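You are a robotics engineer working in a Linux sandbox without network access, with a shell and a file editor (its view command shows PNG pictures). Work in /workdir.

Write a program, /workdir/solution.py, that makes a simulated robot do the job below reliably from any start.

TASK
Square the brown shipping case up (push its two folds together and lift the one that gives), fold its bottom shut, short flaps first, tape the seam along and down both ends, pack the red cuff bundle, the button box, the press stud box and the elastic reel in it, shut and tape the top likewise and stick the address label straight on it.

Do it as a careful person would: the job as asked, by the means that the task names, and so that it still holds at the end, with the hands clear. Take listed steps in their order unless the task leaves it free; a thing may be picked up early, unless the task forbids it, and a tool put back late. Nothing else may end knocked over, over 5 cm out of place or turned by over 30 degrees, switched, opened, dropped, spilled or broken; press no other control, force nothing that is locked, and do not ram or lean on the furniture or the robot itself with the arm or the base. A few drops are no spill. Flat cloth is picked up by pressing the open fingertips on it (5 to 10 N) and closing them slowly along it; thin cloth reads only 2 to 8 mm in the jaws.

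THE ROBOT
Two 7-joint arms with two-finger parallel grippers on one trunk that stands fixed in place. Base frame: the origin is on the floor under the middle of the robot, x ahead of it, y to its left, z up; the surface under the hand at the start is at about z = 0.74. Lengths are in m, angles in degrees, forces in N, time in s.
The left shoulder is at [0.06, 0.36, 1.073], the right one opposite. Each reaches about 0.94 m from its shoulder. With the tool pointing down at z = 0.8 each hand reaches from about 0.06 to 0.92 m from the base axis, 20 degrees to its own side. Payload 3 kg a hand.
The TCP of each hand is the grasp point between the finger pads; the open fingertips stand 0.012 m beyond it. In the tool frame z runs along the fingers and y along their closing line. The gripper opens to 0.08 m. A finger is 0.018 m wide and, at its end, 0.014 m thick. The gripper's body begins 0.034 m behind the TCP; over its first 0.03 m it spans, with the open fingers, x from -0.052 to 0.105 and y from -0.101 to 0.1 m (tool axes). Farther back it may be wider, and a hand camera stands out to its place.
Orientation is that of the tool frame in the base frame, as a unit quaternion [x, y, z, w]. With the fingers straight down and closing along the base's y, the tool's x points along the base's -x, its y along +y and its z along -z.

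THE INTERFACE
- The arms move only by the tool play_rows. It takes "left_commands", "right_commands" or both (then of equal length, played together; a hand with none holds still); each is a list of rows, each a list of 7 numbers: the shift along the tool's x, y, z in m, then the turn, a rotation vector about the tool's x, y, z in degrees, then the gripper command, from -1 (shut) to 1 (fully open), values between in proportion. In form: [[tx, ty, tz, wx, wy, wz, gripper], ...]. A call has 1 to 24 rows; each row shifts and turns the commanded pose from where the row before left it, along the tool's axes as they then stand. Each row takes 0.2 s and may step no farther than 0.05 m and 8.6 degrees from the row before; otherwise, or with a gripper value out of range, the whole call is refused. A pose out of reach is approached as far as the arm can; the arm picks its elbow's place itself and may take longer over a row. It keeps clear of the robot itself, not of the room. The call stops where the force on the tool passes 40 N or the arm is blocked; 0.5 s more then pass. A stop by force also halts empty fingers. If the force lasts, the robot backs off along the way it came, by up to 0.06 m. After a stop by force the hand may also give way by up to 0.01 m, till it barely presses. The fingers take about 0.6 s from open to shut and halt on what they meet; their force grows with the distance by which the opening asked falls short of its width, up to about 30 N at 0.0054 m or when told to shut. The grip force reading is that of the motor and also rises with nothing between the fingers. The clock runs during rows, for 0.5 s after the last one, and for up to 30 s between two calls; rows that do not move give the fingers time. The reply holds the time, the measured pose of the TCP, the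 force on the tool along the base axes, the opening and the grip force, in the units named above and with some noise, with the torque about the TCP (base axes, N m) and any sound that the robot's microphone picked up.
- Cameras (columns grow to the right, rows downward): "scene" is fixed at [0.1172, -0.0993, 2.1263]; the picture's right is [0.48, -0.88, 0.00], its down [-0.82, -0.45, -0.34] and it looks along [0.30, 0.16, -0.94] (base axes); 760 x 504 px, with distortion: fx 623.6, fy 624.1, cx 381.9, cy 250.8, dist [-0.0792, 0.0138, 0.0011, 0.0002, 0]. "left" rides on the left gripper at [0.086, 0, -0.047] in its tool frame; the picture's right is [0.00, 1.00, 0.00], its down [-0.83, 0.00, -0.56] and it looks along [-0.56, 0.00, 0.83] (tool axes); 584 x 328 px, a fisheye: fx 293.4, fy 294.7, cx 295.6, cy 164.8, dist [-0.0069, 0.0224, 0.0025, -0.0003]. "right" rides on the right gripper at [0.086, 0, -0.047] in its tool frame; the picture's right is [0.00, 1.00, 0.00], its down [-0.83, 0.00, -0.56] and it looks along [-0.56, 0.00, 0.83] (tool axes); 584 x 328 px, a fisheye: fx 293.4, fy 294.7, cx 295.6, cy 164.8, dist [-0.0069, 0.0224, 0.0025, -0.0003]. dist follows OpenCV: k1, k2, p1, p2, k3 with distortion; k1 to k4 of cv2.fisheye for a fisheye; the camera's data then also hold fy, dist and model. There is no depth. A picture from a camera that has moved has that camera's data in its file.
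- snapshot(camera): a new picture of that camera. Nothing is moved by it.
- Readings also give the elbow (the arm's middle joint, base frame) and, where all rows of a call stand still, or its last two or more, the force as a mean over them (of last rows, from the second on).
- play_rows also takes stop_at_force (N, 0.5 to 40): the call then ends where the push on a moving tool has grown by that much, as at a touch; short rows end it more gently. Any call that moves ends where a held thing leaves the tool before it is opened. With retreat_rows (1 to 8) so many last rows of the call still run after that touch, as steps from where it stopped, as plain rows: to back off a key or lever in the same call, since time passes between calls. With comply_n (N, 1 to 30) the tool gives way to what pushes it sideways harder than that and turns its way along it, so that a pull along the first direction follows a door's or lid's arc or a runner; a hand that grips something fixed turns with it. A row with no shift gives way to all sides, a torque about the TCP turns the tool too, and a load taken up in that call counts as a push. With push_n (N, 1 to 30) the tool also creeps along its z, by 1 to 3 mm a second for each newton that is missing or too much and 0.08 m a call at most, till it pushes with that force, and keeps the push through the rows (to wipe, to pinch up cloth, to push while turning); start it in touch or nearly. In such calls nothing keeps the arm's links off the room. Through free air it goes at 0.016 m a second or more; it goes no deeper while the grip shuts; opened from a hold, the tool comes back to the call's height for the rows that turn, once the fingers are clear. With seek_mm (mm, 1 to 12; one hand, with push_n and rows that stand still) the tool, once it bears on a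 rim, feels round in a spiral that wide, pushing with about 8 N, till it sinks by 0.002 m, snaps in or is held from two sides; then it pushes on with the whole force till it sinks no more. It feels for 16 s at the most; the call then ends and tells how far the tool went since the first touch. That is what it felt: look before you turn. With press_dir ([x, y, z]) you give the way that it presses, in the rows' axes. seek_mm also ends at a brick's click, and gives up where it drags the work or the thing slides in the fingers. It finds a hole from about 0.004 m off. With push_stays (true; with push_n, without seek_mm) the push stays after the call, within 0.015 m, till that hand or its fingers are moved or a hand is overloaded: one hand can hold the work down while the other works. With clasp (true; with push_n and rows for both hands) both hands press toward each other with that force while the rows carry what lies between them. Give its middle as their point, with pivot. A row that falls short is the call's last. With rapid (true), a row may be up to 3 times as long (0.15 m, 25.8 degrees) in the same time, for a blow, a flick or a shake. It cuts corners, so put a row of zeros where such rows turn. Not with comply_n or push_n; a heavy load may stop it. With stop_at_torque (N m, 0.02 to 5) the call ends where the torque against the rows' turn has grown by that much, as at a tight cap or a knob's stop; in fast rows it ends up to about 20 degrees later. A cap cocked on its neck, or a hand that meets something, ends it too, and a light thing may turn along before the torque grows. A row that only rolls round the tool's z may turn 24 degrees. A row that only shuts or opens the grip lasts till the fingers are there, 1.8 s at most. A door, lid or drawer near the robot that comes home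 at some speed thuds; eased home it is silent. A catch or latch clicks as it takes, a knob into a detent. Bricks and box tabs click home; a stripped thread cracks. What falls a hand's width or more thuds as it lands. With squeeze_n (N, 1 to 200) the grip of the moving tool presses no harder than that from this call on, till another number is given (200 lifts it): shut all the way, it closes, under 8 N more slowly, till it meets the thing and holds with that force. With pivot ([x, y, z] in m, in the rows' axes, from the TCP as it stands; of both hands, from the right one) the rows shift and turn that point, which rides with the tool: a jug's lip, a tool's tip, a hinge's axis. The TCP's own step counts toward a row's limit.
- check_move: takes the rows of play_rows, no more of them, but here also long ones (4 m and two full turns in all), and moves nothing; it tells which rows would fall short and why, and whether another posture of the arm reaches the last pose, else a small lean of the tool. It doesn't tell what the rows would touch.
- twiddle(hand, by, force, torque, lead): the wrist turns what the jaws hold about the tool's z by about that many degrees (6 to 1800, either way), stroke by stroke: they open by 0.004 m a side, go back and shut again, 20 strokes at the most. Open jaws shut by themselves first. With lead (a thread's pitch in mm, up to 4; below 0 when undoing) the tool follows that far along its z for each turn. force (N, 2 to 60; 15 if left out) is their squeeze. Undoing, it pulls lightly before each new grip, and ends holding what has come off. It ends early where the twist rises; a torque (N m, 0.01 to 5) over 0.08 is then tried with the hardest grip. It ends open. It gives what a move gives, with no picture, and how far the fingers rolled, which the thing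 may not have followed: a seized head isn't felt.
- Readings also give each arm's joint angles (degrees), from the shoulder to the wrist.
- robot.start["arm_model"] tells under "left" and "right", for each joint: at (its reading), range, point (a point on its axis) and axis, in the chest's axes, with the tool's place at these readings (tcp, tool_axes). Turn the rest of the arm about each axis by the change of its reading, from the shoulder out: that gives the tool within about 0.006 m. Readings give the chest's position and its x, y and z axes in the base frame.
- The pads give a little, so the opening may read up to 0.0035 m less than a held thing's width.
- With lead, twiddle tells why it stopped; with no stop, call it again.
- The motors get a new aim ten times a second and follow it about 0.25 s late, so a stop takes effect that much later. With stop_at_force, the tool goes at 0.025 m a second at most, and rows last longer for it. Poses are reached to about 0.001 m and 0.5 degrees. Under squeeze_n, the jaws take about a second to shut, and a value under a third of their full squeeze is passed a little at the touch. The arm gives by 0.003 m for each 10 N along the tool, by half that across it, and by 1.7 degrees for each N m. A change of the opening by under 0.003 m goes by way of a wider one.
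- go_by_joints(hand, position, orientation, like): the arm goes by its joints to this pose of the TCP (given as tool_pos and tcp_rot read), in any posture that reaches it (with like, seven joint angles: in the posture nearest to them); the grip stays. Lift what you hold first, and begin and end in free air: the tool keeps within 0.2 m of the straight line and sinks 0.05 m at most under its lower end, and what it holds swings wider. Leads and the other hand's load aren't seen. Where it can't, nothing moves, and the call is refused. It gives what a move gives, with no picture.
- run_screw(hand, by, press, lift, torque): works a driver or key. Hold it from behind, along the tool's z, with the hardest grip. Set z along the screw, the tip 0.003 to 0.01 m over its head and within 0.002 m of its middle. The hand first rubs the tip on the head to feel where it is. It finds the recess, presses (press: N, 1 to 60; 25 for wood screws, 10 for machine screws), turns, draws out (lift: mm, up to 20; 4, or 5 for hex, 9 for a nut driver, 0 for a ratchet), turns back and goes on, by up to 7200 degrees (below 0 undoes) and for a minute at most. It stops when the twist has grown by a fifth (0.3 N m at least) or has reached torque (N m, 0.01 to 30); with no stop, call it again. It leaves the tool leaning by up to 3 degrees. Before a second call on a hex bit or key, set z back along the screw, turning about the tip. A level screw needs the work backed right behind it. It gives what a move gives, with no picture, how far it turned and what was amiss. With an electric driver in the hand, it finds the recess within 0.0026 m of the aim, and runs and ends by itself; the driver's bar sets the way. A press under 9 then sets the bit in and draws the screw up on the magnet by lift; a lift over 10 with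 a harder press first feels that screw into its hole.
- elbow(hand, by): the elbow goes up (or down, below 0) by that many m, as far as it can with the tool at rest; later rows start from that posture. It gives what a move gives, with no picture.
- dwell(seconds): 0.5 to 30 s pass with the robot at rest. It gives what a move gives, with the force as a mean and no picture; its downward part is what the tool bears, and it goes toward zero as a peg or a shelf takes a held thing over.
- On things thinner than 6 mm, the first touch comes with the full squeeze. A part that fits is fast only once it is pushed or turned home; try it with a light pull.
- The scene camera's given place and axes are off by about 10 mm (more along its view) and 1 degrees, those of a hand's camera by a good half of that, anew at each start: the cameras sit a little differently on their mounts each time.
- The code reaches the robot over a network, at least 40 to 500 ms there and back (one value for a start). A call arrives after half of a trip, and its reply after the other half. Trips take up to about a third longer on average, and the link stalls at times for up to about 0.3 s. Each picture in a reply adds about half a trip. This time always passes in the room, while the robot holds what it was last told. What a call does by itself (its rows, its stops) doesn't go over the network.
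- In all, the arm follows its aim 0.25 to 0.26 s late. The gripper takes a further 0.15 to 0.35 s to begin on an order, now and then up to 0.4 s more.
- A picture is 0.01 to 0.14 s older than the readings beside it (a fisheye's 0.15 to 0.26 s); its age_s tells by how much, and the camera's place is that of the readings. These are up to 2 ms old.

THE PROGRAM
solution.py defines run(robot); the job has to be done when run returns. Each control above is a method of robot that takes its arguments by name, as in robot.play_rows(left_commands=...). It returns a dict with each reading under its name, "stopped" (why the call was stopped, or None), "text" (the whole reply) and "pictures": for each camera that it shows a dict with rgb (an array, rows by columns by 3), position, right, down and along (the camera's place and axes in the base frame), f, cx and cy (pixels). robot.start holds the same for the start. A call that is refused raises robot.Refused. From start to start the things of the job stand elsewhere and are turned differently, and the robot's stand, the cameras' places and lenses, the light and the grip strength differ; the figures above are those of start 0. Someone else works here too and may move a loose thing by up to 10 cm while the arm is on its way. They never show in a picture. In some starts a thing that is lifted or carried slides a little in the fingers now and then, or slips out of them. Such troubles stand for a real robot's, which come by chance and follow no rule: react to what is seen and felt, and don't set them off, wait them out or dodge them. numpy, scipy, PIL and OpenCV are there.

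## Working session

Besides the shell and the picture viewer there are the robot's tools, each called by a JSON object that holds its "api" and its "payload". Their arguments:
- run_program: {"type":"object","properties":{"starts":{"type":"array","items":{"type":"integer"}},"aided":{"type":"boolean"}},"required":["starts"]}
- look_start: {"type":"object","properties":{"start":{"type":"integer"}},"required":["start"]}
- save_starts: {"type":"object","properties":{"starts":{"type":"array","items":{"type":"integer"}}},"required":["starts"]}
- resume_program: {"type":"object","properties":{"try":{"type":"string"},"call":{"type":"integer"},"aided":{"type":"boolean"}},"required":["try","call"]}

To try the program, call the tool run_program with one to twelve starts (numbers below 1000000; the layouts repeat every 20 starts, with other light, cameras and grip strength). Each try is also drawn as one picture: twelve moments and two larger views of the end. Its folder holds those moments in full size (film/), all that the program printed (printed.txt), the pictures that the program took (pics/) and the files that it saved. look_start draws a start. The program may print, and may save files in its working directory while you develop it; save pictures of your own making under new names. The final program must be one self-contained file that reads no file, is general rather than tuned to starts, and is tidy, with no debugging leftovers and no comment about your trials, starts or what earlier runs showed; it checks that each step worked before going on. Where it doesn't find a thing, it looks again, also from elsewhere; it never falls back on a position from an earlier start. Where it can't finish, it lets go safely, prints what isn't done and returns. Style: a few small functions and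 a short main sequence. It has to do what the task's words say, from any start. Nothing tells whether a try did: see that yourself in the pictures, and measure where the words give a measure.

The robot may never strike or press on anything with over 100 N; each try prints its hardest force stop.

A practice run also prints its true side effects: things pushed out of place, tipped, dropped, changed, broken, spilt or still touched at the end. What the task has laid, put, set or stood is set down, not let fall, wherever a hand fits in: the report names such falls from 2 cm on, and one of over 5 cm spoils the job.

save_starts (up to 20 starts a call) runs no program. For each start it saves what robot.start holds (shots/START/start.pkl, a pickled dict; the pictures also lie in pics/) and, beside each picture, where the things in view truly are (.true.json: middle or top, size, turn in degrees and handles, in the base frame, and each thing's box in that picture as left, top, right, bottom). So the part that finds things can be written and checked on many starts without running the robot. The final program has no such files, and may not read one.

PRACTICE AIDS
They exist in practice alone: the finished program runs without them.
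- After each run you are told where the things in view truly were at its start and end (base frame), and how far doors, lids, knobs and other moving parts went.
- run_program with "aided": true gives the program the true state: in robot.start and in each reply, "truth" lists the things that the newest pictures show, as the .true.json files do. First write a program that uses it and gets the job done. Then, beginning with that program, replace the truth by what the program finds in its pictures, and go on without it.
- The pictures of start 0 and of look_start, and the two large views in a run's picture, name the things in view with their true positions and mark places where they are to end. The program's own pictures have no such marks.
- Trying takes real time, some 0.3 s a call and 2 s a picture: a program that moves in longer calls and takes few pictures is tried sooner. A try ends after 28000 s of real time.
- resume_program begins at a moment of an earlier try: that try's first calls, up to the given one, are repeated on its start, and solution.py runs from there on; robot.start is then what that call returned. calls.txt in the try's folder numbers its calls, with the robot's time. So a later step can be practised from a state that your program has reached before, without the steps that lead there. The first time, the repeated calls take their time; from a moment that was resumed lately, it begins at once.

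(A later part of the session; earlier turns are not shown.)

```bash
cd /workdir; cat src/d_ways.py src/e_plan.py
```

```text
# ---------------------------------------------------------------- the case, and the hands' ways round it
# The case's frame lies on the table under its middle, with x along the seam. A side's frame is turned so
# that x points out of that wall. A flap's angle is 0 when it stands up and 90 when it is shut.

SHORT, LONG = 0, 90
HALF = {SHORT: .1135, LONG: .0785}
FLAP, SKIN = .0755, .00175
INVERTED, UPRIGHT = .1783, .1046
OVERBENT = 136


def flap(top, pair, angle):
    return shift(HALF[pair] - SKIN, 0, top - SKIN * (1 if pair == LONG else 3)) @ turn(Y, -angle)


def case_solids(frame, top, skew, short, long):
    """The walls and the four upper flaps; a pair of flaps has one angle or two."""
    slanted = frame @ vec([1, cosd(skew), 0, 0], [0, sind(skew), 0, 0], [0, 0, 1, 0], [0, 0, 0, 1])
    walls = brick((-HALF[SHORT], HALF[SHORT]), (-HALF[LONG], HALF[LONG]), (0, top - .003))
    flaps = [put(turn(UP, pair + side) @ flap(top, pair, angle), brick((-SKIN, SKIN), (-width, width), (0, FLAP)))
             for pair, angles, width in ((SHORT, short, .072), (LONG, long, .109))
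             for side, angle in zip((0, 180), np.broadcast_to(angles, 2))]
    return [put(slanted, solid) for solid in [walls, *flaps]]


def sides(frame, pair):
    """The two opposite sides, by the hand that takes each."""
    one, other = frame @ turn(UP, pair), frame @ turn(UP, pair + 180)
    return dict(zip(HANDS, (one, other) if one[:3, 0] @ vec(-.13, 1, 0) > 0 else (other, one)))


def paired(frame, pair, poses):
    return {hand: [side @ T for T in poses] for hand, side in sides(frame, pair).items()}


def touching(face, lean):
    """The hand whose fingertips rest on the origin of a face with the normal x."""
    T, normal = leaning(lean), face[:3, 0]
    return shift(face[:3, 3] - .012 * T[:3, 2] + .009 * abs(normal @ T[:3, 0]) * normal) @ T


def on_top(x, height, lean):
    return touching(shift(x, 0, height) @ turn(Y, -90), lean)


def spreading(top, pair, angle, off=0):
    face = flap(top, pair, angle) @ shift(-SKIN - off, 0, .058) @ turn(UP, 180)
    return touching(face, np.interp(angle, [-140, -90], [25, 18]))


def folding(top, pair, angle):
    """Upright fingers bring a flap up by its edge, then lean and press it down nearer to its crease."""
    if angle <= 0:
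        edge = put(flap(top, pair, angle), (SKIN, 0, FLAP))
        return shift(edge) @ leaning(np.interp(angle, [-80, -45], [22, 8])) @ shift(.009, 0, np.interp(angle, [-80, 0], [0, .004]))
    last, radius, lean = (140, .032, 25) if pair == SHORT else (90, .043, 33)
    face = flap(top, pair, angle) @ shift(SKIN, 0, np.interp(angle, [0, last], [.0595, radius]))
    return touching(face, np.interp(angle, [0, 60], [8, lean]))


def viewing(frame, pair, top):
    over = shift(.135, 0, top + .215) @ leaning(10)
    return {hand: [raised(hand, side @ over)] for hand, side in sides(frame, pair).items()}


def spread_way(top, pair, first, last):
    """One hand's way in four parts: in behind the flap, down onto it, bending it out, and back."""
    inside = spreading(top, pair, first, .016)
    return ([lifted(inside, .045)], [inside], [spreading(top, pair, a) for a in np.linspace(first, last, 9)],
            [*[spreading(top, pair, a) for a in np.linspace(last, -42, 4)], lifted(spreading(top, pair, -42), .04)])


def fold_way(top, pair, first, last, rest):
    """One hand's way in five parts: down outside the flap, bringing it up, tipping it in, folding it, and back."""
    outside = shift(.012, 0, 0) @ folding(top, pair, first)
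    return ([lifted(outside, .06), outside], [folding(top, pair, a) for a in [*np.linspace(first, 0, 6), 8, 16]],
            [folding(top, pair, a) for a in (26, 37)], [folding(top, pair, a) for a in np.linspace(46, last, 7)],
            [*[folding(top, pair, a) for a in np.linspace(last, rest - 15, 5)], shift(.02, 0, .05) @ folding(top, pair, rest - 15)])


def sparse(parts):
    return [part[k] for part in parts for k in sorted({0, len(part) - 1})]


def at_folds(flat, angle, squeeze, up=0, slack=0):
    """The hands at the two folds of the flat case, the right one raised so that the walls open by the angle."""
    right = shift(.1215 + .15 * cosd(angle) - squeeze + slack, 0, .0118 + .15 * sind(angle) + up)
    left = shift(squeeze - .1215, 0, .0145 + .002 * sind(angle) + up) @ turn(UP, 180)
    return {'left': [flat @ left @ leaning(0)], 'right': [flat @ right @ leaning(0)]}


def lying(flat, skew):
    """The frame of the partly opened case while it lies on its wall."""
    return flat @ shift(.075 * cosd(skew), .126, .0035 + .075 * sind(skew)) @ turn(X, 90)


def pinching(top, skew, along, bend=0):
    """The hand that holds the standing long flap on the case's +y side."""
    crease = shift(.075 * cosd(skew) + along, .075 * sind(skew) + SKIN, top - SKIN)
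    return crease @ turn(X, -bend) @ shift(0, 0, .055) @ leaning(0)


def entering(flat, skew):
    """The right hand's way in to the upper bottom flap of the lying case; its lower finger goes under the edge."""
    case = lying(flat, skew)
    grip = case @ pinching(INVERTED, skew, -.04, 45)
    edge = put(case, (.075 * cosd(skew) - .04, .075 * sind(skew) + SKIN, INVERTED - SKIN + FLAP))
    entry = shift(edge - grip[:3, 3]) @ grip @ shift(0, -.02, .012)
    return [lifted(entry @ shift(0, 0, -.05), .08), entry @ shift(0, 0, -.05), entry, grip]


def rolling(flat, skew, goal):
    """The pinching hand's way while the lying case is stood on end, bottom up, at the goal."""
    start, way = lying(flat, skew), []
    for share, frame in zip(np.linspace(0, 1, 10), [start, *blend(start, goal, 9)]):
        lowest = np.vstack(case_solids(frame, INVERTED, skew, 0, 0))[:, 2].min()
        way.append(lifted(frame, (share > 0) * (TABLE + .016 - lowest)) @ pinching(INVERTED, skew, -.04, 45 - 45 * share))
    return way


def sheared(square, skew):
    """The case's frame while it is being squared: its back wall slides along so that the whole stays centred."""
    return square @ shift(0, .075 - .075 * sind(skew), 0)


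def squaring(square, skew, off=0):
    """The left fingertip on the end wall."""
    corner = square @ shift(.075 * cosd(skew) - .11, .075, .16)
    tip = put(corner @ turn(UP, skew), (-np.interp(skew, [20, 60], [.137, .125]), .0215 + off, 0))
    return shift(tip - square[:3, 3]) @ square @ turn(UP, 185 + .8 * max(0, skew - 90)) @ leaning(60)


def squaring_way(square, skew):
    """The left hand comes down beside the case's fold, goes in behind the end wall and swings it round."""
    start = squaring(square, skew, .02)
    outside = shift(-.055 * square[:3, 0]) @ start
    return [lifted(outside, .12), outside, start, *[squaring(square, a) for a in np.linspace(skew, OVERBENT, 14)]]


def clasping(height, off, lean=20):
    return touching(shift(HALF[LONG] + off, 0, height), lean)


def flipping(frame, angles, height, off):
    """Both hands on the long walls while the case rolls end over end between them."""
    return {hand: [side @ shift(0, 0, height) @ turn(X, angle * sign) @ clasping(0, off, 60 + 55 * angle / 180) for angle in angles]
            for (hand, side), sign in zip(sides(frame, LONG).items(), (1, -1))}


def joined(*ways):
    return {hand: [T for part in ways for T in part[hand]] for hand in ways[0]}


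# Each item's width and height, and its place in the case along and across the seam.
ITEMS = {CUFFS: (.05, .036, .062, .012), BUTTONS: (.048, .036, -.062, .018), STUDS: (.044, .04, 0, .033), REEL: (.053, .044, 0, -.036)}


def fingers(opening):
    """Points on the fingertips, and on the fingers' backs where these grow thicker."""
    return np.vstack([brick((-.009, 0, .009), (-opening / 2 - thick, opening / 2 + thick), (z,))
                      for thick, z in ((0, .012), (.015, .012), (.015, -.005), (.02, -.012), (.026, -.02))])


def picking(item):
    return shift(0, 0, ITEMS[item][1] + .001) @ leaning(-25)


def stowing(item):
    """The hand's body fits into the case only in its middle, so it leans to reach the ends."""
    width, height, along, across = ITEMS[item]
    roll = 25 * np.sign(along)
    z = .0073 + (height - .003) * cosd(roll) + width / 2 * abs(sind(roll))
    return shift(along, across, z) @ turn(Y, -roll) @ turn(UP, 90 * np.sign(across)) @ leaning(-25)


# The gun's frame lies in its roller; the tape runs along the case's +x.
ROLLER, TAIL = .012, .05
GUN_ROLLER = shift(.1445, -.0505, .029)
FIRST_LEAN, TOP_LEAN, LAST_LEAN, CUT_LEAN = 6, 7, 82, 42


def gun_grip(twist=0):
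    return shift(-.193, .0327, -.0137) @ turn(UP, 180 - twist) @ leaning(7)


GUN_GRIP = GUN_ROLLER @ gun_grip()


def gun_on(top, slope, lean, along=0, off=0):
    """The roller on the case's face of that slope (0: first end, 90: top, 180: last end), or round an edge."""
    edge = shift(HALF[SHORT] * np.sign(slope - 90), 0, top) @ turn(Y, slope)
    return shift(put(edge, (-ROLLER - off, 0, along))) @ turn(Y, lean + 90) @ turn(X, -90)


def taping(top):
    """The outline of the gun's way: in from above, up one end, along the seam, down the other end and out."""
    return [gun_on(top, 0, FIRST_LEAN, .1, .03), gun_on(top, 0, FIRST_LEAN, -TAIL, .02), gun_on(top, 90, TOP_LEAN, -.11),
            gun_on(top, 90, TOP_LEAN, .11), gun_on(top, 180, LAST_LEAN), gun_on(top, 180, LAST_LEAN, TAIL),
            gun_on(top, 180, CUT_LEAN, TAIL, .02), gun_on(top, 180, 25, -.1, .02)]


def holding(top):
    """The left hand's two holds for taping: across the seam ahead of the gun, then on the rim beside it."""
    return on_top(.065, top, 20), turn(UP, -90) @ on_top(.064, top, 35)


def fallen_grip(roll, camera):
    """The grip on a fallen gun, in its frame: on the tail if it lies flat, on the roll of tape if it stands on edge."""
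    point, up = ((.036, .0095, .029), .033) if roll % 180 else ((-.134, -.0178, .029), 0)
    return shift(point) @ turn(X, -roll) @ shift(0, 0, up) @ turn(UP, camera) @ leaning(0)


def righting(roll, camera, height=.275):
    """The hand's way from where the gun first meets the table till it lies, or all but lies, hub up at the origin.
    Held by the tail it hangs nose down, and swings out in the jaws as the hand goes back and down from that height."""
    if roll % 180:
        side = np.sign(roll)
        return [shift(0, -.05 * side, 0) @ turn(X, -52 * side) @ shift(-.0885, -.029 * side, 0) @ RESTS[roll] @ fallen_grip(roll, camera)]
    angles = np.linspace(np.degrees(np.arccos(min(1, height / .285))), 84, 8)
    return [shift(.09 - .31 * (sind(a) - sind(angles[0])), -.0178, .285 * cosd(a)) @ turn(Y, lean) @ turn(UP, camera + roll) @ leaning(0)
            for a, lean in zip(angles, np.linspace(-50, 0, 8))]


# The label's frame has x along it, away from the end that is held. That third of it is bent up at CREASE.
CREASE, NIP, PITCH = -.019, .034, 55


def nipping(x, z, pitch):
    return shift(x, 0, z) @ turn(UP, 180) @ leaning(90 - pitch) @ turn(UP, -90)


def bending(pitch, height=0):
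    return nipping(CREASE - NIP * cosd(pitch), height + NIP * sind(pitch), pitch)


def peeling():
    """The lower finger goes in under the label's overhanging end and bends it up; then it is drawn off."""
    under = nipping(-.057 + .016 * sind(PITCH), LABEL.height + .016 * cosd(PITCH), PITCH) @ shift(0, 0, .004)
    bent = bending(PITCH, LABEL.height)
    return [lifted(under @ shift(0, 0, -.07), .05), under @ shift(0, 0, -.035), under, bent,
            bent @ shift(0, 0, -.035), lifted(bent @ shift(0, 0, -.035), .17)]


def laying():
    """The label's far end touches first; at last only the third of it that is held still slopes."""
    return [nipping(.057 - .11 * cosd(46), .11 * sind(46) + up, 35) for up in (.08, .004)] + [bending(50)]


def dabbing(up):
    """The left fingertips over each third of the label; over the first they lean away from the right hand."""
    return [on_top(x, up, lean) for x, lean in ((.04, 42), (.002, 15), (-.036, 15))]


# ---------------------------------------------------------------- choosing where to work

HAND_BALLS = vec([0, -.04, 0, .016], [0, .04, 0, .016], [-.035, 0, -.06, .024], [0, 0, -.13, .05], [0, 0, -.21, .075],
                 *[[0, y, -.062, .031] for y in (-.072, -.036, 0, .036, .072)],
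                 *[[*corner, .008] for corner in brick((.082, .105), (-.011, .011), (-.075, -.052))])
BULK = [(TRAY, brick((-.1, .1), (-.135, .135), (-.1, .018))),
        (LABEL, brick((-.057, .087), (-.06, .06), (-.1, .077))),
        (GUN, brick((-.153, 0), (-.03, -.005), (-.1, .047))),
        (GUN, np.vstack([drum(.036, .0095, .056, (-.1, .054)), drum(.1415, -.0505, .014, (-.1, .054))])),
        (LEAFLET, np.vstack([brick((0, .25), (-.21, .21), (0,)), brick((.15, .16), (-.21, .21), (.265,))])),
        (REEL, drum(0, 0, .0265, (0, .048))), *[(item, item.solids[0]) for item in (CUFFS, BUTTONS, STUDS)]]
BODY = [brick((-.2, .14), (-.3, .3), (0, 1.3)), *[brick((0, .23), (.25 * side, .47 * side), (.85, 1.25)) for side in (1, -1)]]
ERRANDS = {GUN: [GUN_GRIP], LABEL: peeling()}
NOTHING = vec([0, 0, 9])


def balls(ways):
    poses = np.array([T for way in ways.values() for T in way])
    centres = np.einsum('nij,kj->nki', poses[:, :3, :3], HAND_BALLS[:, :3]) + poses[:, None, :3, 3]
    return centres.reshape(-1, 3), np.tile(HAND_BALLS[:, 3], len(poses))


def arm_line(hand, way):
    """Points along each pose's arm from the wrist back to the elbow, with the elbow up."""
    poses, shoulder = np.array(way), SHOULDER[hand]
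    flange, top = (poses[:, :3, 3] - back * poses[:, :3, 2] for back in (.15, .22))
    ahead = (top - shoulder) * (1, 1, 0)
    wrist = top - .088 * ahead / np.linalg.norm(ahead, axis=1)[:, None]
    reach = np.linalg.norm(wrist - shoulder, axis=1)[:, None]
    along = (reach ** 2 - .047) / (2 * reach)
    elbow = shoulder + (wrist - shoulder) * along / reach + UP * np.sqrt(np.maximum(.107 - along ** 2, 0))
    return np.stack([flange, top, *[wrist + share * (elbow - wrist) for share in (0, .15, .3, .45, .6, .8)]], 1)


def elbow_room(ways):
    if len(ways) < 2:
        return 1
    left, right = (arm_line(hand, ways[hand]) for hand in HANDS)
    radii = vec(.055, .08, .09, .095, .095, .095, .09, .08)
    return (np.linalg.norm(left[:, :, None] - right[:, None], axis=3) - radii - radii[:, None]).min()


def room(obstacles, centres, radii=0):
    return min((((centres @ planes[:, :3].T + planes[:, 3]).max(1) - radii).min() for planes in obstacles), default=1)


def skeleton(solids):
    """Points at the corners and along the edges of some bricks."""
    return np.vstack([*solids, edge_points(solids)[0][:, 3:-1:3].reshape(-1, 3)])


def merit(margin):
    """A margin (degrees, or 600 for each metre) is worth having up to a point, and a slim one counts heavily."""
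    return min(margin, 16) - 3 * max(0, 6 - margin)


def best(options, obstacles):
    """Of options (choice, cost, list of ways, points of the load), the one that leaves the arms most freedom."""
    bounds = []
    for _, cost, moves, load in options:
        free = min(room(obstacles, load), *[min(room(obstacles, *balls(ways)), elbow_room(ways)) for ways in moves])
        bounds.append(merit(600 * free) - cost)
    winner, score = None, -99
    for k in np.argsort(bounds)[::-1][:250]:
        choice, cost, moves, _ = options[k]
        worth = bounds[k]
        for hand, way in [pair for ways in moves for pair in ways.items()]:
            if worth > score:
                worth = min(worth, merit(ease(hand, [raised(hand, way[0]), *way])[0]) - cost)
        if worth > score:
            winner, score = choice, worth
    return winner, score


def best_spot(frames, option, steps, obstacles):
    """The frame with the best option(frame); where room is short, it is then sought by half and quarter steps."""
    frame, score = best([o for o in map(option, frames) if o], obstacles)
    for share in (.5, .25, .25):
        if frame is not None and score < 6:
            nudges = {tuple(share * np.multiply(steps, signs)) for signs in itertools.product((-1, 0, 1), repeat=3)}
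            frame, score = best([o for o in (option(spot(*planar(frame) + nudge)) for nudge in nudges) if o], obstacles)
    check(score > -40, 'there is no room for the case')
    return frame
```

```bash
cd /workdir; cat src/f_bench.py; sed -n 1,200p src/g_job.py
```

```text
# ---------------------------------------------------------------- knowing where things are, and moving the case

def unlike(one, other):
    """How far two places of the case are apart; half a turn makes no difference."""
    return apart(one, other)[0] + .11 * abs(sind(yaw_of(one) - yaw_of(other)))


class Bench:
    """What is known of the things on the table."""

    def __init__(self, arms):
        self.arms, self.place, self.edge, self.gun_home, self.taped = arms, {}, None, None, None
        self.sought, self.packed = [FLAT, GUN, LABEL, TRAY, LEAFLET, *ITEMS], {}
        self.case, self.top, self.skew, self.flaps, self.shunned = None, INVERTED, 0, {SHORT: 0, LONG: 0}, []

    def obstacles(self, among=None, case=False):
        solids = [put(self.place[thing], solid) for thing, solid in BULK if thing in self.place and thing in (among or self.place)]
        return [ConvexHull(solid).equations for solid in BODY + solids + (self.outline(self.case) if case else [])]

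    def missing(self):
        return [thing for thing in self.sought if thing not in self.place]

    def forget(self, *things):
        self.place = {thing: frame for thing, frame in self.place.items() if thing not in things}

    def done_with(self, thing):
        self.forget(thing)
        self.sought.remove(thing)

    def look_over(self, numbers):
        views = []
        self.arms.swing({hand: [overview(hand, k) for k in numbers] for hand in HANDS})
        for k in numbers:
            self.arms.move({hand: [overview(hand, k)] for hand in HANDS})
            views += self.arms.look(*HANDS)
        return views

    def survey(self):
        """Finds all whose place is not known; looks again from other places for what is missed."""
        arms, views = self.arms, []
        for numbers in ((0, 1, 2), (3, 4, 5)):
            if not self.missing():
                return
            views += self.look_over(numbers)
            if not arms.mounts:
                arms.tables = {hand: table_colour([v for v in views if v.hand == hand]) for hand in HANDS}
                arms.mounts = calibrate(views, arms.tables)
                views = [v.correct(arms.mounts[v.hand], arms.tables[v.hand]) for v in views]
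                self.edge = front_edge(views)
            for thing in self.missing():
                self.find(views, thing)
        check(not self.missing(), 'I cannot find the ' + ', '.join(thing.name for thing in self.missing()))

    def find(self, views, thing):
        """Items are sought in the tray and on the way from there to the case, away from what looks alike."""
        def allowed(grid):
            if thing not in ITEMS:
                return grid[..., 0] > self.edge
            middles = [self.place[TRAY]] + [self.case] * (self.top == UPRIGHT)
            known, others = {**self.place, **self.packed}, {GUN: .17, LABEL: .1, **{item: .04 for item in ITEMS if thing is REEL}}
            return (np.any([near(middle, .26)(grid) for middle in middles], 0)
                    & ~np.any([near(known[other], others[other])(grid) for other in others if other in known], 0))
        hands = ['right'] if thing in (GUN, LABEL) else HANDS if thing in (FLAT, LEAFLET) else ['left']
        if thing not in ITEMS or TRAY in self.place:
            frame = locate([v for v in views if v.hand in hands], thing, allowed)
            if frame is not None:
                self.place[thing] = frame

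    def still_there(self, thing, views):
        """Things get moved; one that is no longer in its place is forgotten."""
        frame, tint = refit(views, thing, self.place[thing])
        if tint > thing.least and apart(frame, self.place[thing])[0] < .015:
            return frame
        self.forget(thing, *[TRAY, *ITEMS] * (thing is TRAY or thing in ITEMS))

    def confirm(self, thing, *hands):
        """Looks again from close by."""
        frame = self.still_there(thing, self.arms.look(*hands))
        check(frame is not None, f'the {thing.name} is not where I saw it')
        self.place[thing] = frame
        return frame

    def look_round(self):
        """Makes sure of what stands on either side of the case."""
        self.arms.swing({hand: [overview(hand, 0)] for hand in HANDS})
        for thing, view in zip((TRAY, GUN), self.arms.look(*HANDS)):
            self.still_there(thing, [view])
        self.survey()

    def outline(self, frame=np.eye(4), skew=None):
        return case_solids(frame, self.top, skew or self.skew, self.flaps[SHORT], self.flaps[LONG])

    def find_case(self, pair=None, ways=None):
        """Brings the hands over two opposite sides of the standing case, ready for ways(frame), and measures it."""
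        for higher in (0, .05, 0, .1, 0):
            before, height = self.case, self.top + higher
            over = viewing(shift(before[:3, 3]), LONG, height) if pair is None else viewing(before, pair, height)
            self.arms.swing(joined(over, ways(before)) if ways else over)
            if self.measure(self.arms.look(*HANDS)) and apart(before, self.case)[0] < .03:
                return
        raise Trouble('I cannot make out the case')

    def measure(self, views):
        """Fits the case's edges, from its last place and from where its colour is; true if the result is clear."""
        known, taped = vec(*planar(self.case), self.skew), self.flaps[LONG] == 90
        rough = fit(views, card, lambda x: self.outline(spot(*x[:3]), x[3]), known, (.01, .01, 4, 12 * (abs(self.skew - 90) > 15)), .08)[0]
        fits = [fit_edges(views, lambda x: case_solids(spot(*x[:3]), self.top, x[3], x[4:6], x[6:]),
                          vec(*start, *np.repeat([self.flaps[SHORT], self.flaps[LONG]], 2)), (.004, .004, 2, 3, *[.1 if taped else 6] * 4))
                for start in (known, rough)]
        (other, dull), (x, sharp) = sorted(fits, key=lambda found: found[1])
        self.case, good = spot(*x[:3]), sharp > .33 and (sharp > dull + .08 or np.hypot(*(x - other)[:2]) < .012)
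        if good:
            self.skew = x[3]
        if good and not taped:
            self.flaps = {SHORT: x[4:6].mean(), LONG: x[6:].mean()}
        return good

    def spot_for(self, moves, yaws, load, fetched=None):
        """The best spot for the case for moves(frame), if need be where it is now."""
        def option(frame):
            distance, angle = apart(frame, self.case)
            angle = min(angle, 180 - angle)
            if put(frame, brick((-.11, .11), (-.075, .075), (0,)))[:, 0].min() > self.edge + .005:
                effort = 4 * (distance + angle > 1e-3) + 10 * distance + angle / 45
                effort += 30 * any(unlike(frame, other) < .03 for other in self.shunned)
                return frame, effort + 250 * overhang(put(frame, load)) + 600 * hindrance(frame), moves(frame), put(frame, load)

        def overhang(points):
            """How far the upright case reaches into the room that a hand needs over the items."""
            items = [self.place[item][:3, 3] for item in ITEMS if item in self.place and self.top == UPRIGHT]
            return max([0] + [.11 - np.hypot(*(points - middle).T[:2]).min() for middle in items])

        def hindrance(frame):
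            """How far the case is in the way of the hand that fetches a thing."""
            if fetched is None:
                return 0
            return max(0, .03 - room(hull, *balls({'right': [inv(frame) @ self.place[fetched] @ T for T in ERRANDS[fetched]]})))
        self.look_round()
        hull, middle = [ConvexHull(load).equations], (self.place[TRAY][1, 3] + self.place[GUN][1, 3]) / 2
        frames = [spot(self.edge + x, middle + y, yaw) for x in np.arange(.1, .35, .04) for y in np.arange(-.18, .19, .04) for yaw in yaws]
        return best_spot(frames + [self.case, self.case @ turn(UP, 180)], option, (.04, .04, 15), self.obstacles())

    def settle(self, moves, yaws, load, fetched=None):
        """Carries the case to a spot that suits moves(frame): by a flap if they stand, else between the hands."""
        def handling(frame):
            return joined(viewing(frame, LONG, self.top), paired(frame, LONG, [clasping(self.top - .027, .03)]))
        goal = self.spot_for(lambda frame: [*moves(frame), handling(frame)], yaws, skeleton(load), fetched)
        if unlike(goal, self.case) > 1e-4:
            (self.carry_by_flap if abs(self.flaps[LONG]) < 12 and abs(self.flaps[SHORT]) < 30 else self.carry_by_walls)(goal)
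        self.case = goal

    def route(self, start, end):
        """The frames that a long side passes; the case turns on the way, or at one end if there is more room."""
        move, obstacles, load = shift(end[:3, 3] - start[:3, 3]), self.obstacles(), skeleton(self.outline(turn(UP, LONG)))
        routes = [[start] + [frame for a, b in zip(stops, stops[1:]) for frame in blend(a, b, count(a, b, .02, 5))]
                  for stops in ([start, end], [start, move @ start, end], [start, inv(move) @ end, end])]
        return max(routes, key=lambda frames: min(.012, *[room(obstacles, put(frame, load)) for frame in frames]))

    def carry_by_walls(self, goal):
        arms, height = self.arms, self.top - .027

        def ways(frame, off, up=0):
            return paired(frame, LONG, [clasping(height + up, off)])
        self.find_case(LONG, lambda frame: joined(ways(frame, 0), ways(goal, 0)))
        self.clasp(ways(self.case, .03, .09), ways(self.case, .018), ways(self.case, -.005))
        frames = self.route(*(sides(frame, LONG)['left'] for frame in (self.case, goal)))
        arms.move({hand: [lifted(f, .005) @ turn(UP, side) @ clasping(height, -.005) for f in frames]
                   for hand, side in zip(HANDS, (0, 180))}, step=.021, swivel=5.1)
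        self.case = goal
        arms.move(joined(ways(goal, -.005, -.001), ways(goal, .02)), step=.005)
        arms.move(ways(goal, .04, .15))

    def clasp(self, above, beside, pressed):
        arms = self.arms
        arms.grip = dict.fromkeys(HANDS, 1.)
        arms.move(above)
        arms.move(beside, step=.02, still=3)
        free = arms.force('left') - arms.force('right')
        arms.move(pressed, step=.005, still=3)
        squeeze = (arms.force('left') - arms.force('right') - free) @ sides(self.case, LONG)['left'][:3, 0] / 2
        check(squeeze > 4, 'the hands did not meet the case')

    def carry_by_flap(self, goal):
        def way(hand, side, camera, flip):
            grip = turn(UP, side) @ pinching(self.top, self.skew, 0) @ turn(UP, camera)
            start, end = self.case @ grip, goal @ turn(UP, flip) @ grip
            return {hand: [raised(hand, start), start, lifted(start, .008), lifted(end, .008), end]}
        choices = [(hand, *angles) for hand in HANDS for angles in itertools.product((0, 180), repeat=3)]
        turns = [apart(self.case, goal @ turn(UP, choice[3]))[1] for choice in choices]
        choice = best([(c, a / 30, [way(*c)], NOTHING) for c, a in zip(choices, turns)], self.obstacles())[0]
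        check(choice, 'I cannot reach a flap')
        hand, (_, start, *rest) = choice[0], way(*choice)[choice[0]]
        self.arms.park(*[other for other in HANDS if other != hand])
        self.pinch(hand, start, rest)
        hold = inv(start) @ self.case
        try:
            self.arms.go(hand, *rest, step=.015, swivel=4)
        finally:
            self.case = spot(*planar(self.arms.aim[hand] @ hold))
        self.unpinch(hand)

    def pinch(self, hand, pose, later):
        arms = self.arms
        arms.open(hand, .05)
        arms.swing({hand: [pose, *later]})
        arms.go(hand, lifted(pose, .06))
        arms.go(hand, pose, step=.012)
        check(.0015 < arms.jaws(hand, 0) < .008, 'the fingers missed the flap')

    def unpinch(self, hand):
        held = self.arms.gap(hand)
        self.arms.jaws(hand, .03)
        self.arms.by(hand, .08 * UP)
        check(held > .0015, 'the case slipped from the fingers')

    def let_go(self):
        """Sets down what a hand still holds, and draws both hands back and up."""
        arms = self.arms
        for hand in HANDS:
            if arms.grip[hand] == -1 and arms.gap(hand) > .0015:
                arms.by(hand, (TABLE + .015 - arms.aim[hand][2, 3]) * UP, step=.005, stop_at_force=4)
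                arms.jaws(hand, arms.gap(hand) + .015)
        low = [hand for hand in HANDS if arms.aim[hand][2, 3] < TABLE + self.top + .1]
        if low:
            with contextlib.suppress(OutOfReach):
                arms.move({hand: [arms.aim[hand] @ shift(0, 0, -.05)] for hand in low}, step=.012)
        arms.rise(*HANDS)


# ---------------------------------------------------------------- squaring up

RIM = np.mgrid[-.11:.261:.037, -.125:.126:.05, .01:.02:.02].reshape(3, -1).T


def opening(flat):
    return joined(at_folds(flat, 0, -.012, .1), at_folds(flat, 0, -.012), at_folds(flat, 52, 0))


def flat_spot(bench, effort, moves):
    """Where the flat case should lie for moves(frame); it stays where it is if that will do."""
    flat = bench.place[FLAT]

    def option(frame):
        distance, angle = apart(frame, flat)
        if put(frame, brick((-.11, .11), (-.05, .05), (0,)))[:, 0].min() > bench.edge:
            return frame, effort * ((distance + angle > 1e-3) + 5 * distance + angle / 50), moves(frame), put(frame, RIM)
    frames = [spot(flat[0, 3] + dx, flat[1, 3] + dy, yaw) for dx in np.arange(-6, 7) * .02 for dy in np.arange(-10, 11) * .02
              for yaw in (yaw_of(flat), -105, -90, -75)]
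    return best_spot(frames, option, (.02, .02, 15), bench.obstacles())


def slide_clear(bench):
    """Drags the flat case to where the hands can get at its folds."""
    arms, press = bench.arms, shift(.075, 0, .022) @ leaning(0)
    for _ in range(3):
        goal = flat_spot(bench, 5, lambda frame: [opening(frame)])
        if np.allclose(goal, bench.place[FLAT], atol=.004):
            return
        arms.open('right', .08)
        arms.park('left')
        arms.swing({'right': [bench.place[FLAT] @ press, goal @ press]})
        arms.go('right', lifted(bench.place[FLAT] @ press, .12))
        flat = bench.confirm(FLAT, 'right')
        arms.go('right', lifted(flat @ press, .02))
        check(arms.go('right', lifted(flat @ press, -.008), stop_at_force=3), 'the flat case is not there')
        arms.go('right', *[arms.aim['right']] * 5, goal @ inv(flat) @ arms.aim['right'], step=.009, swivel=2, push_n=8)
        arms.trust('right')
        arms.by('right', .2 * UP)
        bench.place[FLAT] = refit(arms.look('right'), FLAT, goal)[0]


def look_at_folds(bench, skew):
    """Measures the lying case, and how far its walls have opened."""
    x, tint = fit(bench.arms.look(*HANDS), card, lambda x: case_solids(lying(spot(*x[:3]), x[3]), INVERTED, x[3], 0, 0),
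                  vec(*planar(bench.place[FLAT]), skew), (.004, .004, 2, 4))
    check(tint > .4, 'I cannot make out the case')
    bench.place[FLAT], bench.skew = spot(*x[:3]), x[3]


def open_case(bench):
    """Pushes the two folds together and lifts the right one; between the hands the case is slid to a handy spot."""
    arms = bench.arms
    slide_clear(bench)
    goal = flat_spot(bench, 1.5, lambda frame: [at_folds(frame, 42, 0), {'right': entering(frame, 20)}])
    arms.grip = dict.fromkeys(HANDS, -1.)
    arms.swing(joined(opening(bench.place[FLAT]), at_folds(goal, 52, 0)))
    arms.move(at_folds(bench.place[FLAT], 0, -.012, .14))
    flat = bench.confirm(FLAT, *HANDS)
    arms.move(at_folds(flat, 2, -.012, .03))
    check(not arms.move(at_folds(flat, 2, -.012), stop_at_force=8), 'a fingertip came down on something')
    arms.go('left', *at_folds(flat, 2, 0)['left'], step=.004)
    check(arms.go('right', *at_folds(flat, 2, .02)['right'], step=.003, stop_at_force=4), 'the folds are not where I saw them')
    slack = (inv(flat) @ arms.aim['right'])[0, 3] - (inv(flat) @ at_folds(flat, 2, 0)['right'][0])[0, 3]

    def work(frames, steps, **options):
        arms.move(joined(*[at_folds(frame, angle, squeeze, 0, slack) for frame in frames for angle, squeeze in steps]), **options)
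    work([flat], [(2, .011)], step=.003)
    work([flat], [(7, .011), (12, .009), (22, .004)], step=.006, still=3)
    if (arms.force('right') - arms.force('left')) @ flat[:3, 0] > 2 * 14:
        work([flat], [(12, .004), (2, .002), (2, -.012)], step=.006)
        raise Trouble('the fold did not give')
    work([flat], [(32, .002), (42, .001)], step=.006)
    work(blend(flat, goal, count(flat, goal, .007, 1.5)), [(42, .001)], step=.015)
    bench.place[FLAT] = goal
    work([goal], [(52, .0005)], step=.006)
    arms.wait(6)
    work([goal], [(42, 0), (32, 0), (22, -.001), (17, -.012)], step=.006)
    arms.move(at_folds(goal, 17, -.02, .17))
    look_at_folds(bench, 20)
    check(bench.skew > 11, 'the case did not open')


def stand_case(bench):
    """Takes the opened case by a bottom flap and stands it up, bottom upward; the hand keeps holding it."""
    arms, flat, skew = bench.arms, bench.place[FLAT], bench.skew
    swept = 1.06 * skeleton([case_solids(sheared(np.eye(4), a), INVERTED, a, 0, 0)[0] for a in np.linspace(skew, OVERBENT, 13)])

    def moves(square):
        holds = [sheared(square, a) @ pinching(INVERTED, a, -.04) for a in np.linspace(skew, OVERBENT, 4)]
        pushes = squaring_way(square, skew)
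        return [{'right': entering(flat, skew)[:2] + rolling(flat, skew, sheared(square, skew))[::3] + holds},
                {'left': pushes[:3] + pushes[7::3]}]
    bench.case = flat
    goal = sheared(bench.spot_for(moves, (-105, -90, -75, -60), swept), skew)
    entry, way = entering(flat, skew), rolling(flat, skew, goal)
    arms.open('right', .05)
    arms.park('left')
    arms.swing({'right': entry + way})
    arms.go('right', *entry[:2], step=.03)
    arms.go('right', *entry[2:], step=.01)
    check(.0015 < arms.jaws('right', 0) < .012, 'the fingers missed the flap')
    arms.go('right', *way[1:], step=.015, swivel=4)
    check(arms.gap('right') > .0015, 'the case slipped from the fingers')
    check(arms.by('right', -.03 * UP, step=.004, stop_at_force=5), 'the case did not come to stand')
    arms.by('right', -.002 * UP)
    bench.case = goal
    bench.done_with(FLAT)


def raise_case(bench):
    """Opens the flat case, unless an earlier attempt has left it open, and stands it up."""
    if bench.skew > 11:
        bench.arms.swing(at_folds(bench.place[FLAT], 17, -.02, .17))
        look_at_folds(bench, bench.skew)
    if bench.skew <= 11:
        open_case(bench)
    stand_case(bench)


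def square_case(bench):
    """Bends the walls' creases well past square, since card springs back."""
    arms, square, skew = bench.arms, bench.case @ inv(sheared(np.eye(4), bench.skew)), bench.skew
    if arms.gap('right') > .012 or arms.aim['right'][2, 3] > HIGH - .05:
        arms.park('left')
        bench.pinch('right', bench.case @ pinching(INVERTED, skew, -.04), [])
    hold, way = arms.aim['right'], squaring_way(square, skew)

    def holding_at(angles):
        return [shift(.075 * (cosd(a) - cosd(skew)) * square[:3, 0]) @ hold for a in angles]
    arms.open('left', 0)
    arms.swing({'left': way})
    arms.go('left', *way[:3], step=.025)
    bench.case, bench.skew = square, 75
    arms.move({'left': way[3:], 'right': holding_at(np.linspace(skew, OVERBENT, 14))}, step=.007)
    arms.wait(5)
    arms.move({'left': [squaring(square, a) for a in (120, 100, 90)], 'right': holding_at((120, 100, 90))}, step=.008)
    arms.go('left', squaring(square, 90, .03), step=.01)
    arms.by('left', -.03 * square[:3, 0] + .15 * UP)
    arms.by('right', .012 * UP, step=.004, still=5)
    arms.by('right', -.03 * UP, step=.004, stop_at_force=3)
    bench.skew = 92
    bench.unpinch('right')
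    bench.find_case()
    check(abs(bench.skew - 90) < 15, 'the case is not square')


# ---------------------------------------------------------------- flaps

FOLDS = {SHORT: (145, 83, 30), LONG: (92, 45, 15)}


def make_room_for_flaps(bench):
    top = bench.top
    parts = [(pair, sparse(way)) for pair in (LONG, SHORT)
             for way in (fold_way(top, pair, -82 if top == UPRIGHT else -68, *FOLDS[pair][:2]), spread_way(top, pair, 0, -115))]

    def moves(frame):
        stow = [{'left': [lifted(frame @ stowing(item), .17), frame @ stowing(item)]} for item in ITEMS if top == UPRIGHT]
        return [joined(viewing(frame, pair, top), paired(frame, pair, way)) for pair, way in parts] + stow
    bench.settle(moves, range(-90, 90, 15), case_solids(np.eye(4), top, 90, -110, -115))


def hold_flaps(arms, seconds):
    """Bent flaps are held for a while, so that their creases set."""
    arms.wait(seconds)
    check(min(np.linalg.norm(arms.force(hand)) for hand in HANDS) > 1.8, 'a flap slipped from under the fingers')


def spread(bench, pair, angle, seconds):
    """Bends two opposite flaps outward."""
    arms, top = bench.arms, bench.top
    arms.grip = dict.fromkeys(HANDS, -1.)
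    bench.find_case(pair, lambda frame: paired(frame, pair, sparse(spread_way(top, pair, 0, angle))))
    over, down, out, back = (paired(bench.case, pair, part) for part in spread_way(top, pair, bench.flaps[pair], angle))
    arms.move(over, step=.035)
    arms.move(down, step=.015)
    arms.move(out, step=.008)
    bench.flaps[pair] = .56 * angle
    hold_flaps(arms, seconds)
    arms.move(back, step=.015)


def fold(bench, pair):
    """Folds two opposite flaps in. The short ones go well past level; the long ones creep past their edges."""
    arms, top, (last, rest, seconds) = bench.arms, bench.top, FOLDS[pair]

    def way():
        return fold_way(top, pair, min(bench.flaps[pair] - 10, -12), last, rest)
    arms.grip = dict.fromkeys(HANDS, -1. if pair == SHORT else 1.)
    bench.find_case(pair, lambda frame: paired(frame, pair, sparse(way())))
    check(pair == SHORT or bench.flaps[SHORT] > 77, 'the short flaps have sprung back')
    down, up, tipping, inward, back = (paired(bench.case, pair, part) for part in way())
    arms.move(down, step=.025)
    arms.move(up, step=.007)
    bench.flaps[pair] = -15
    arms.move(tipping, step=.005 if pair == SHORT else .0007)
    arms.move(inward, step=.005)
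```

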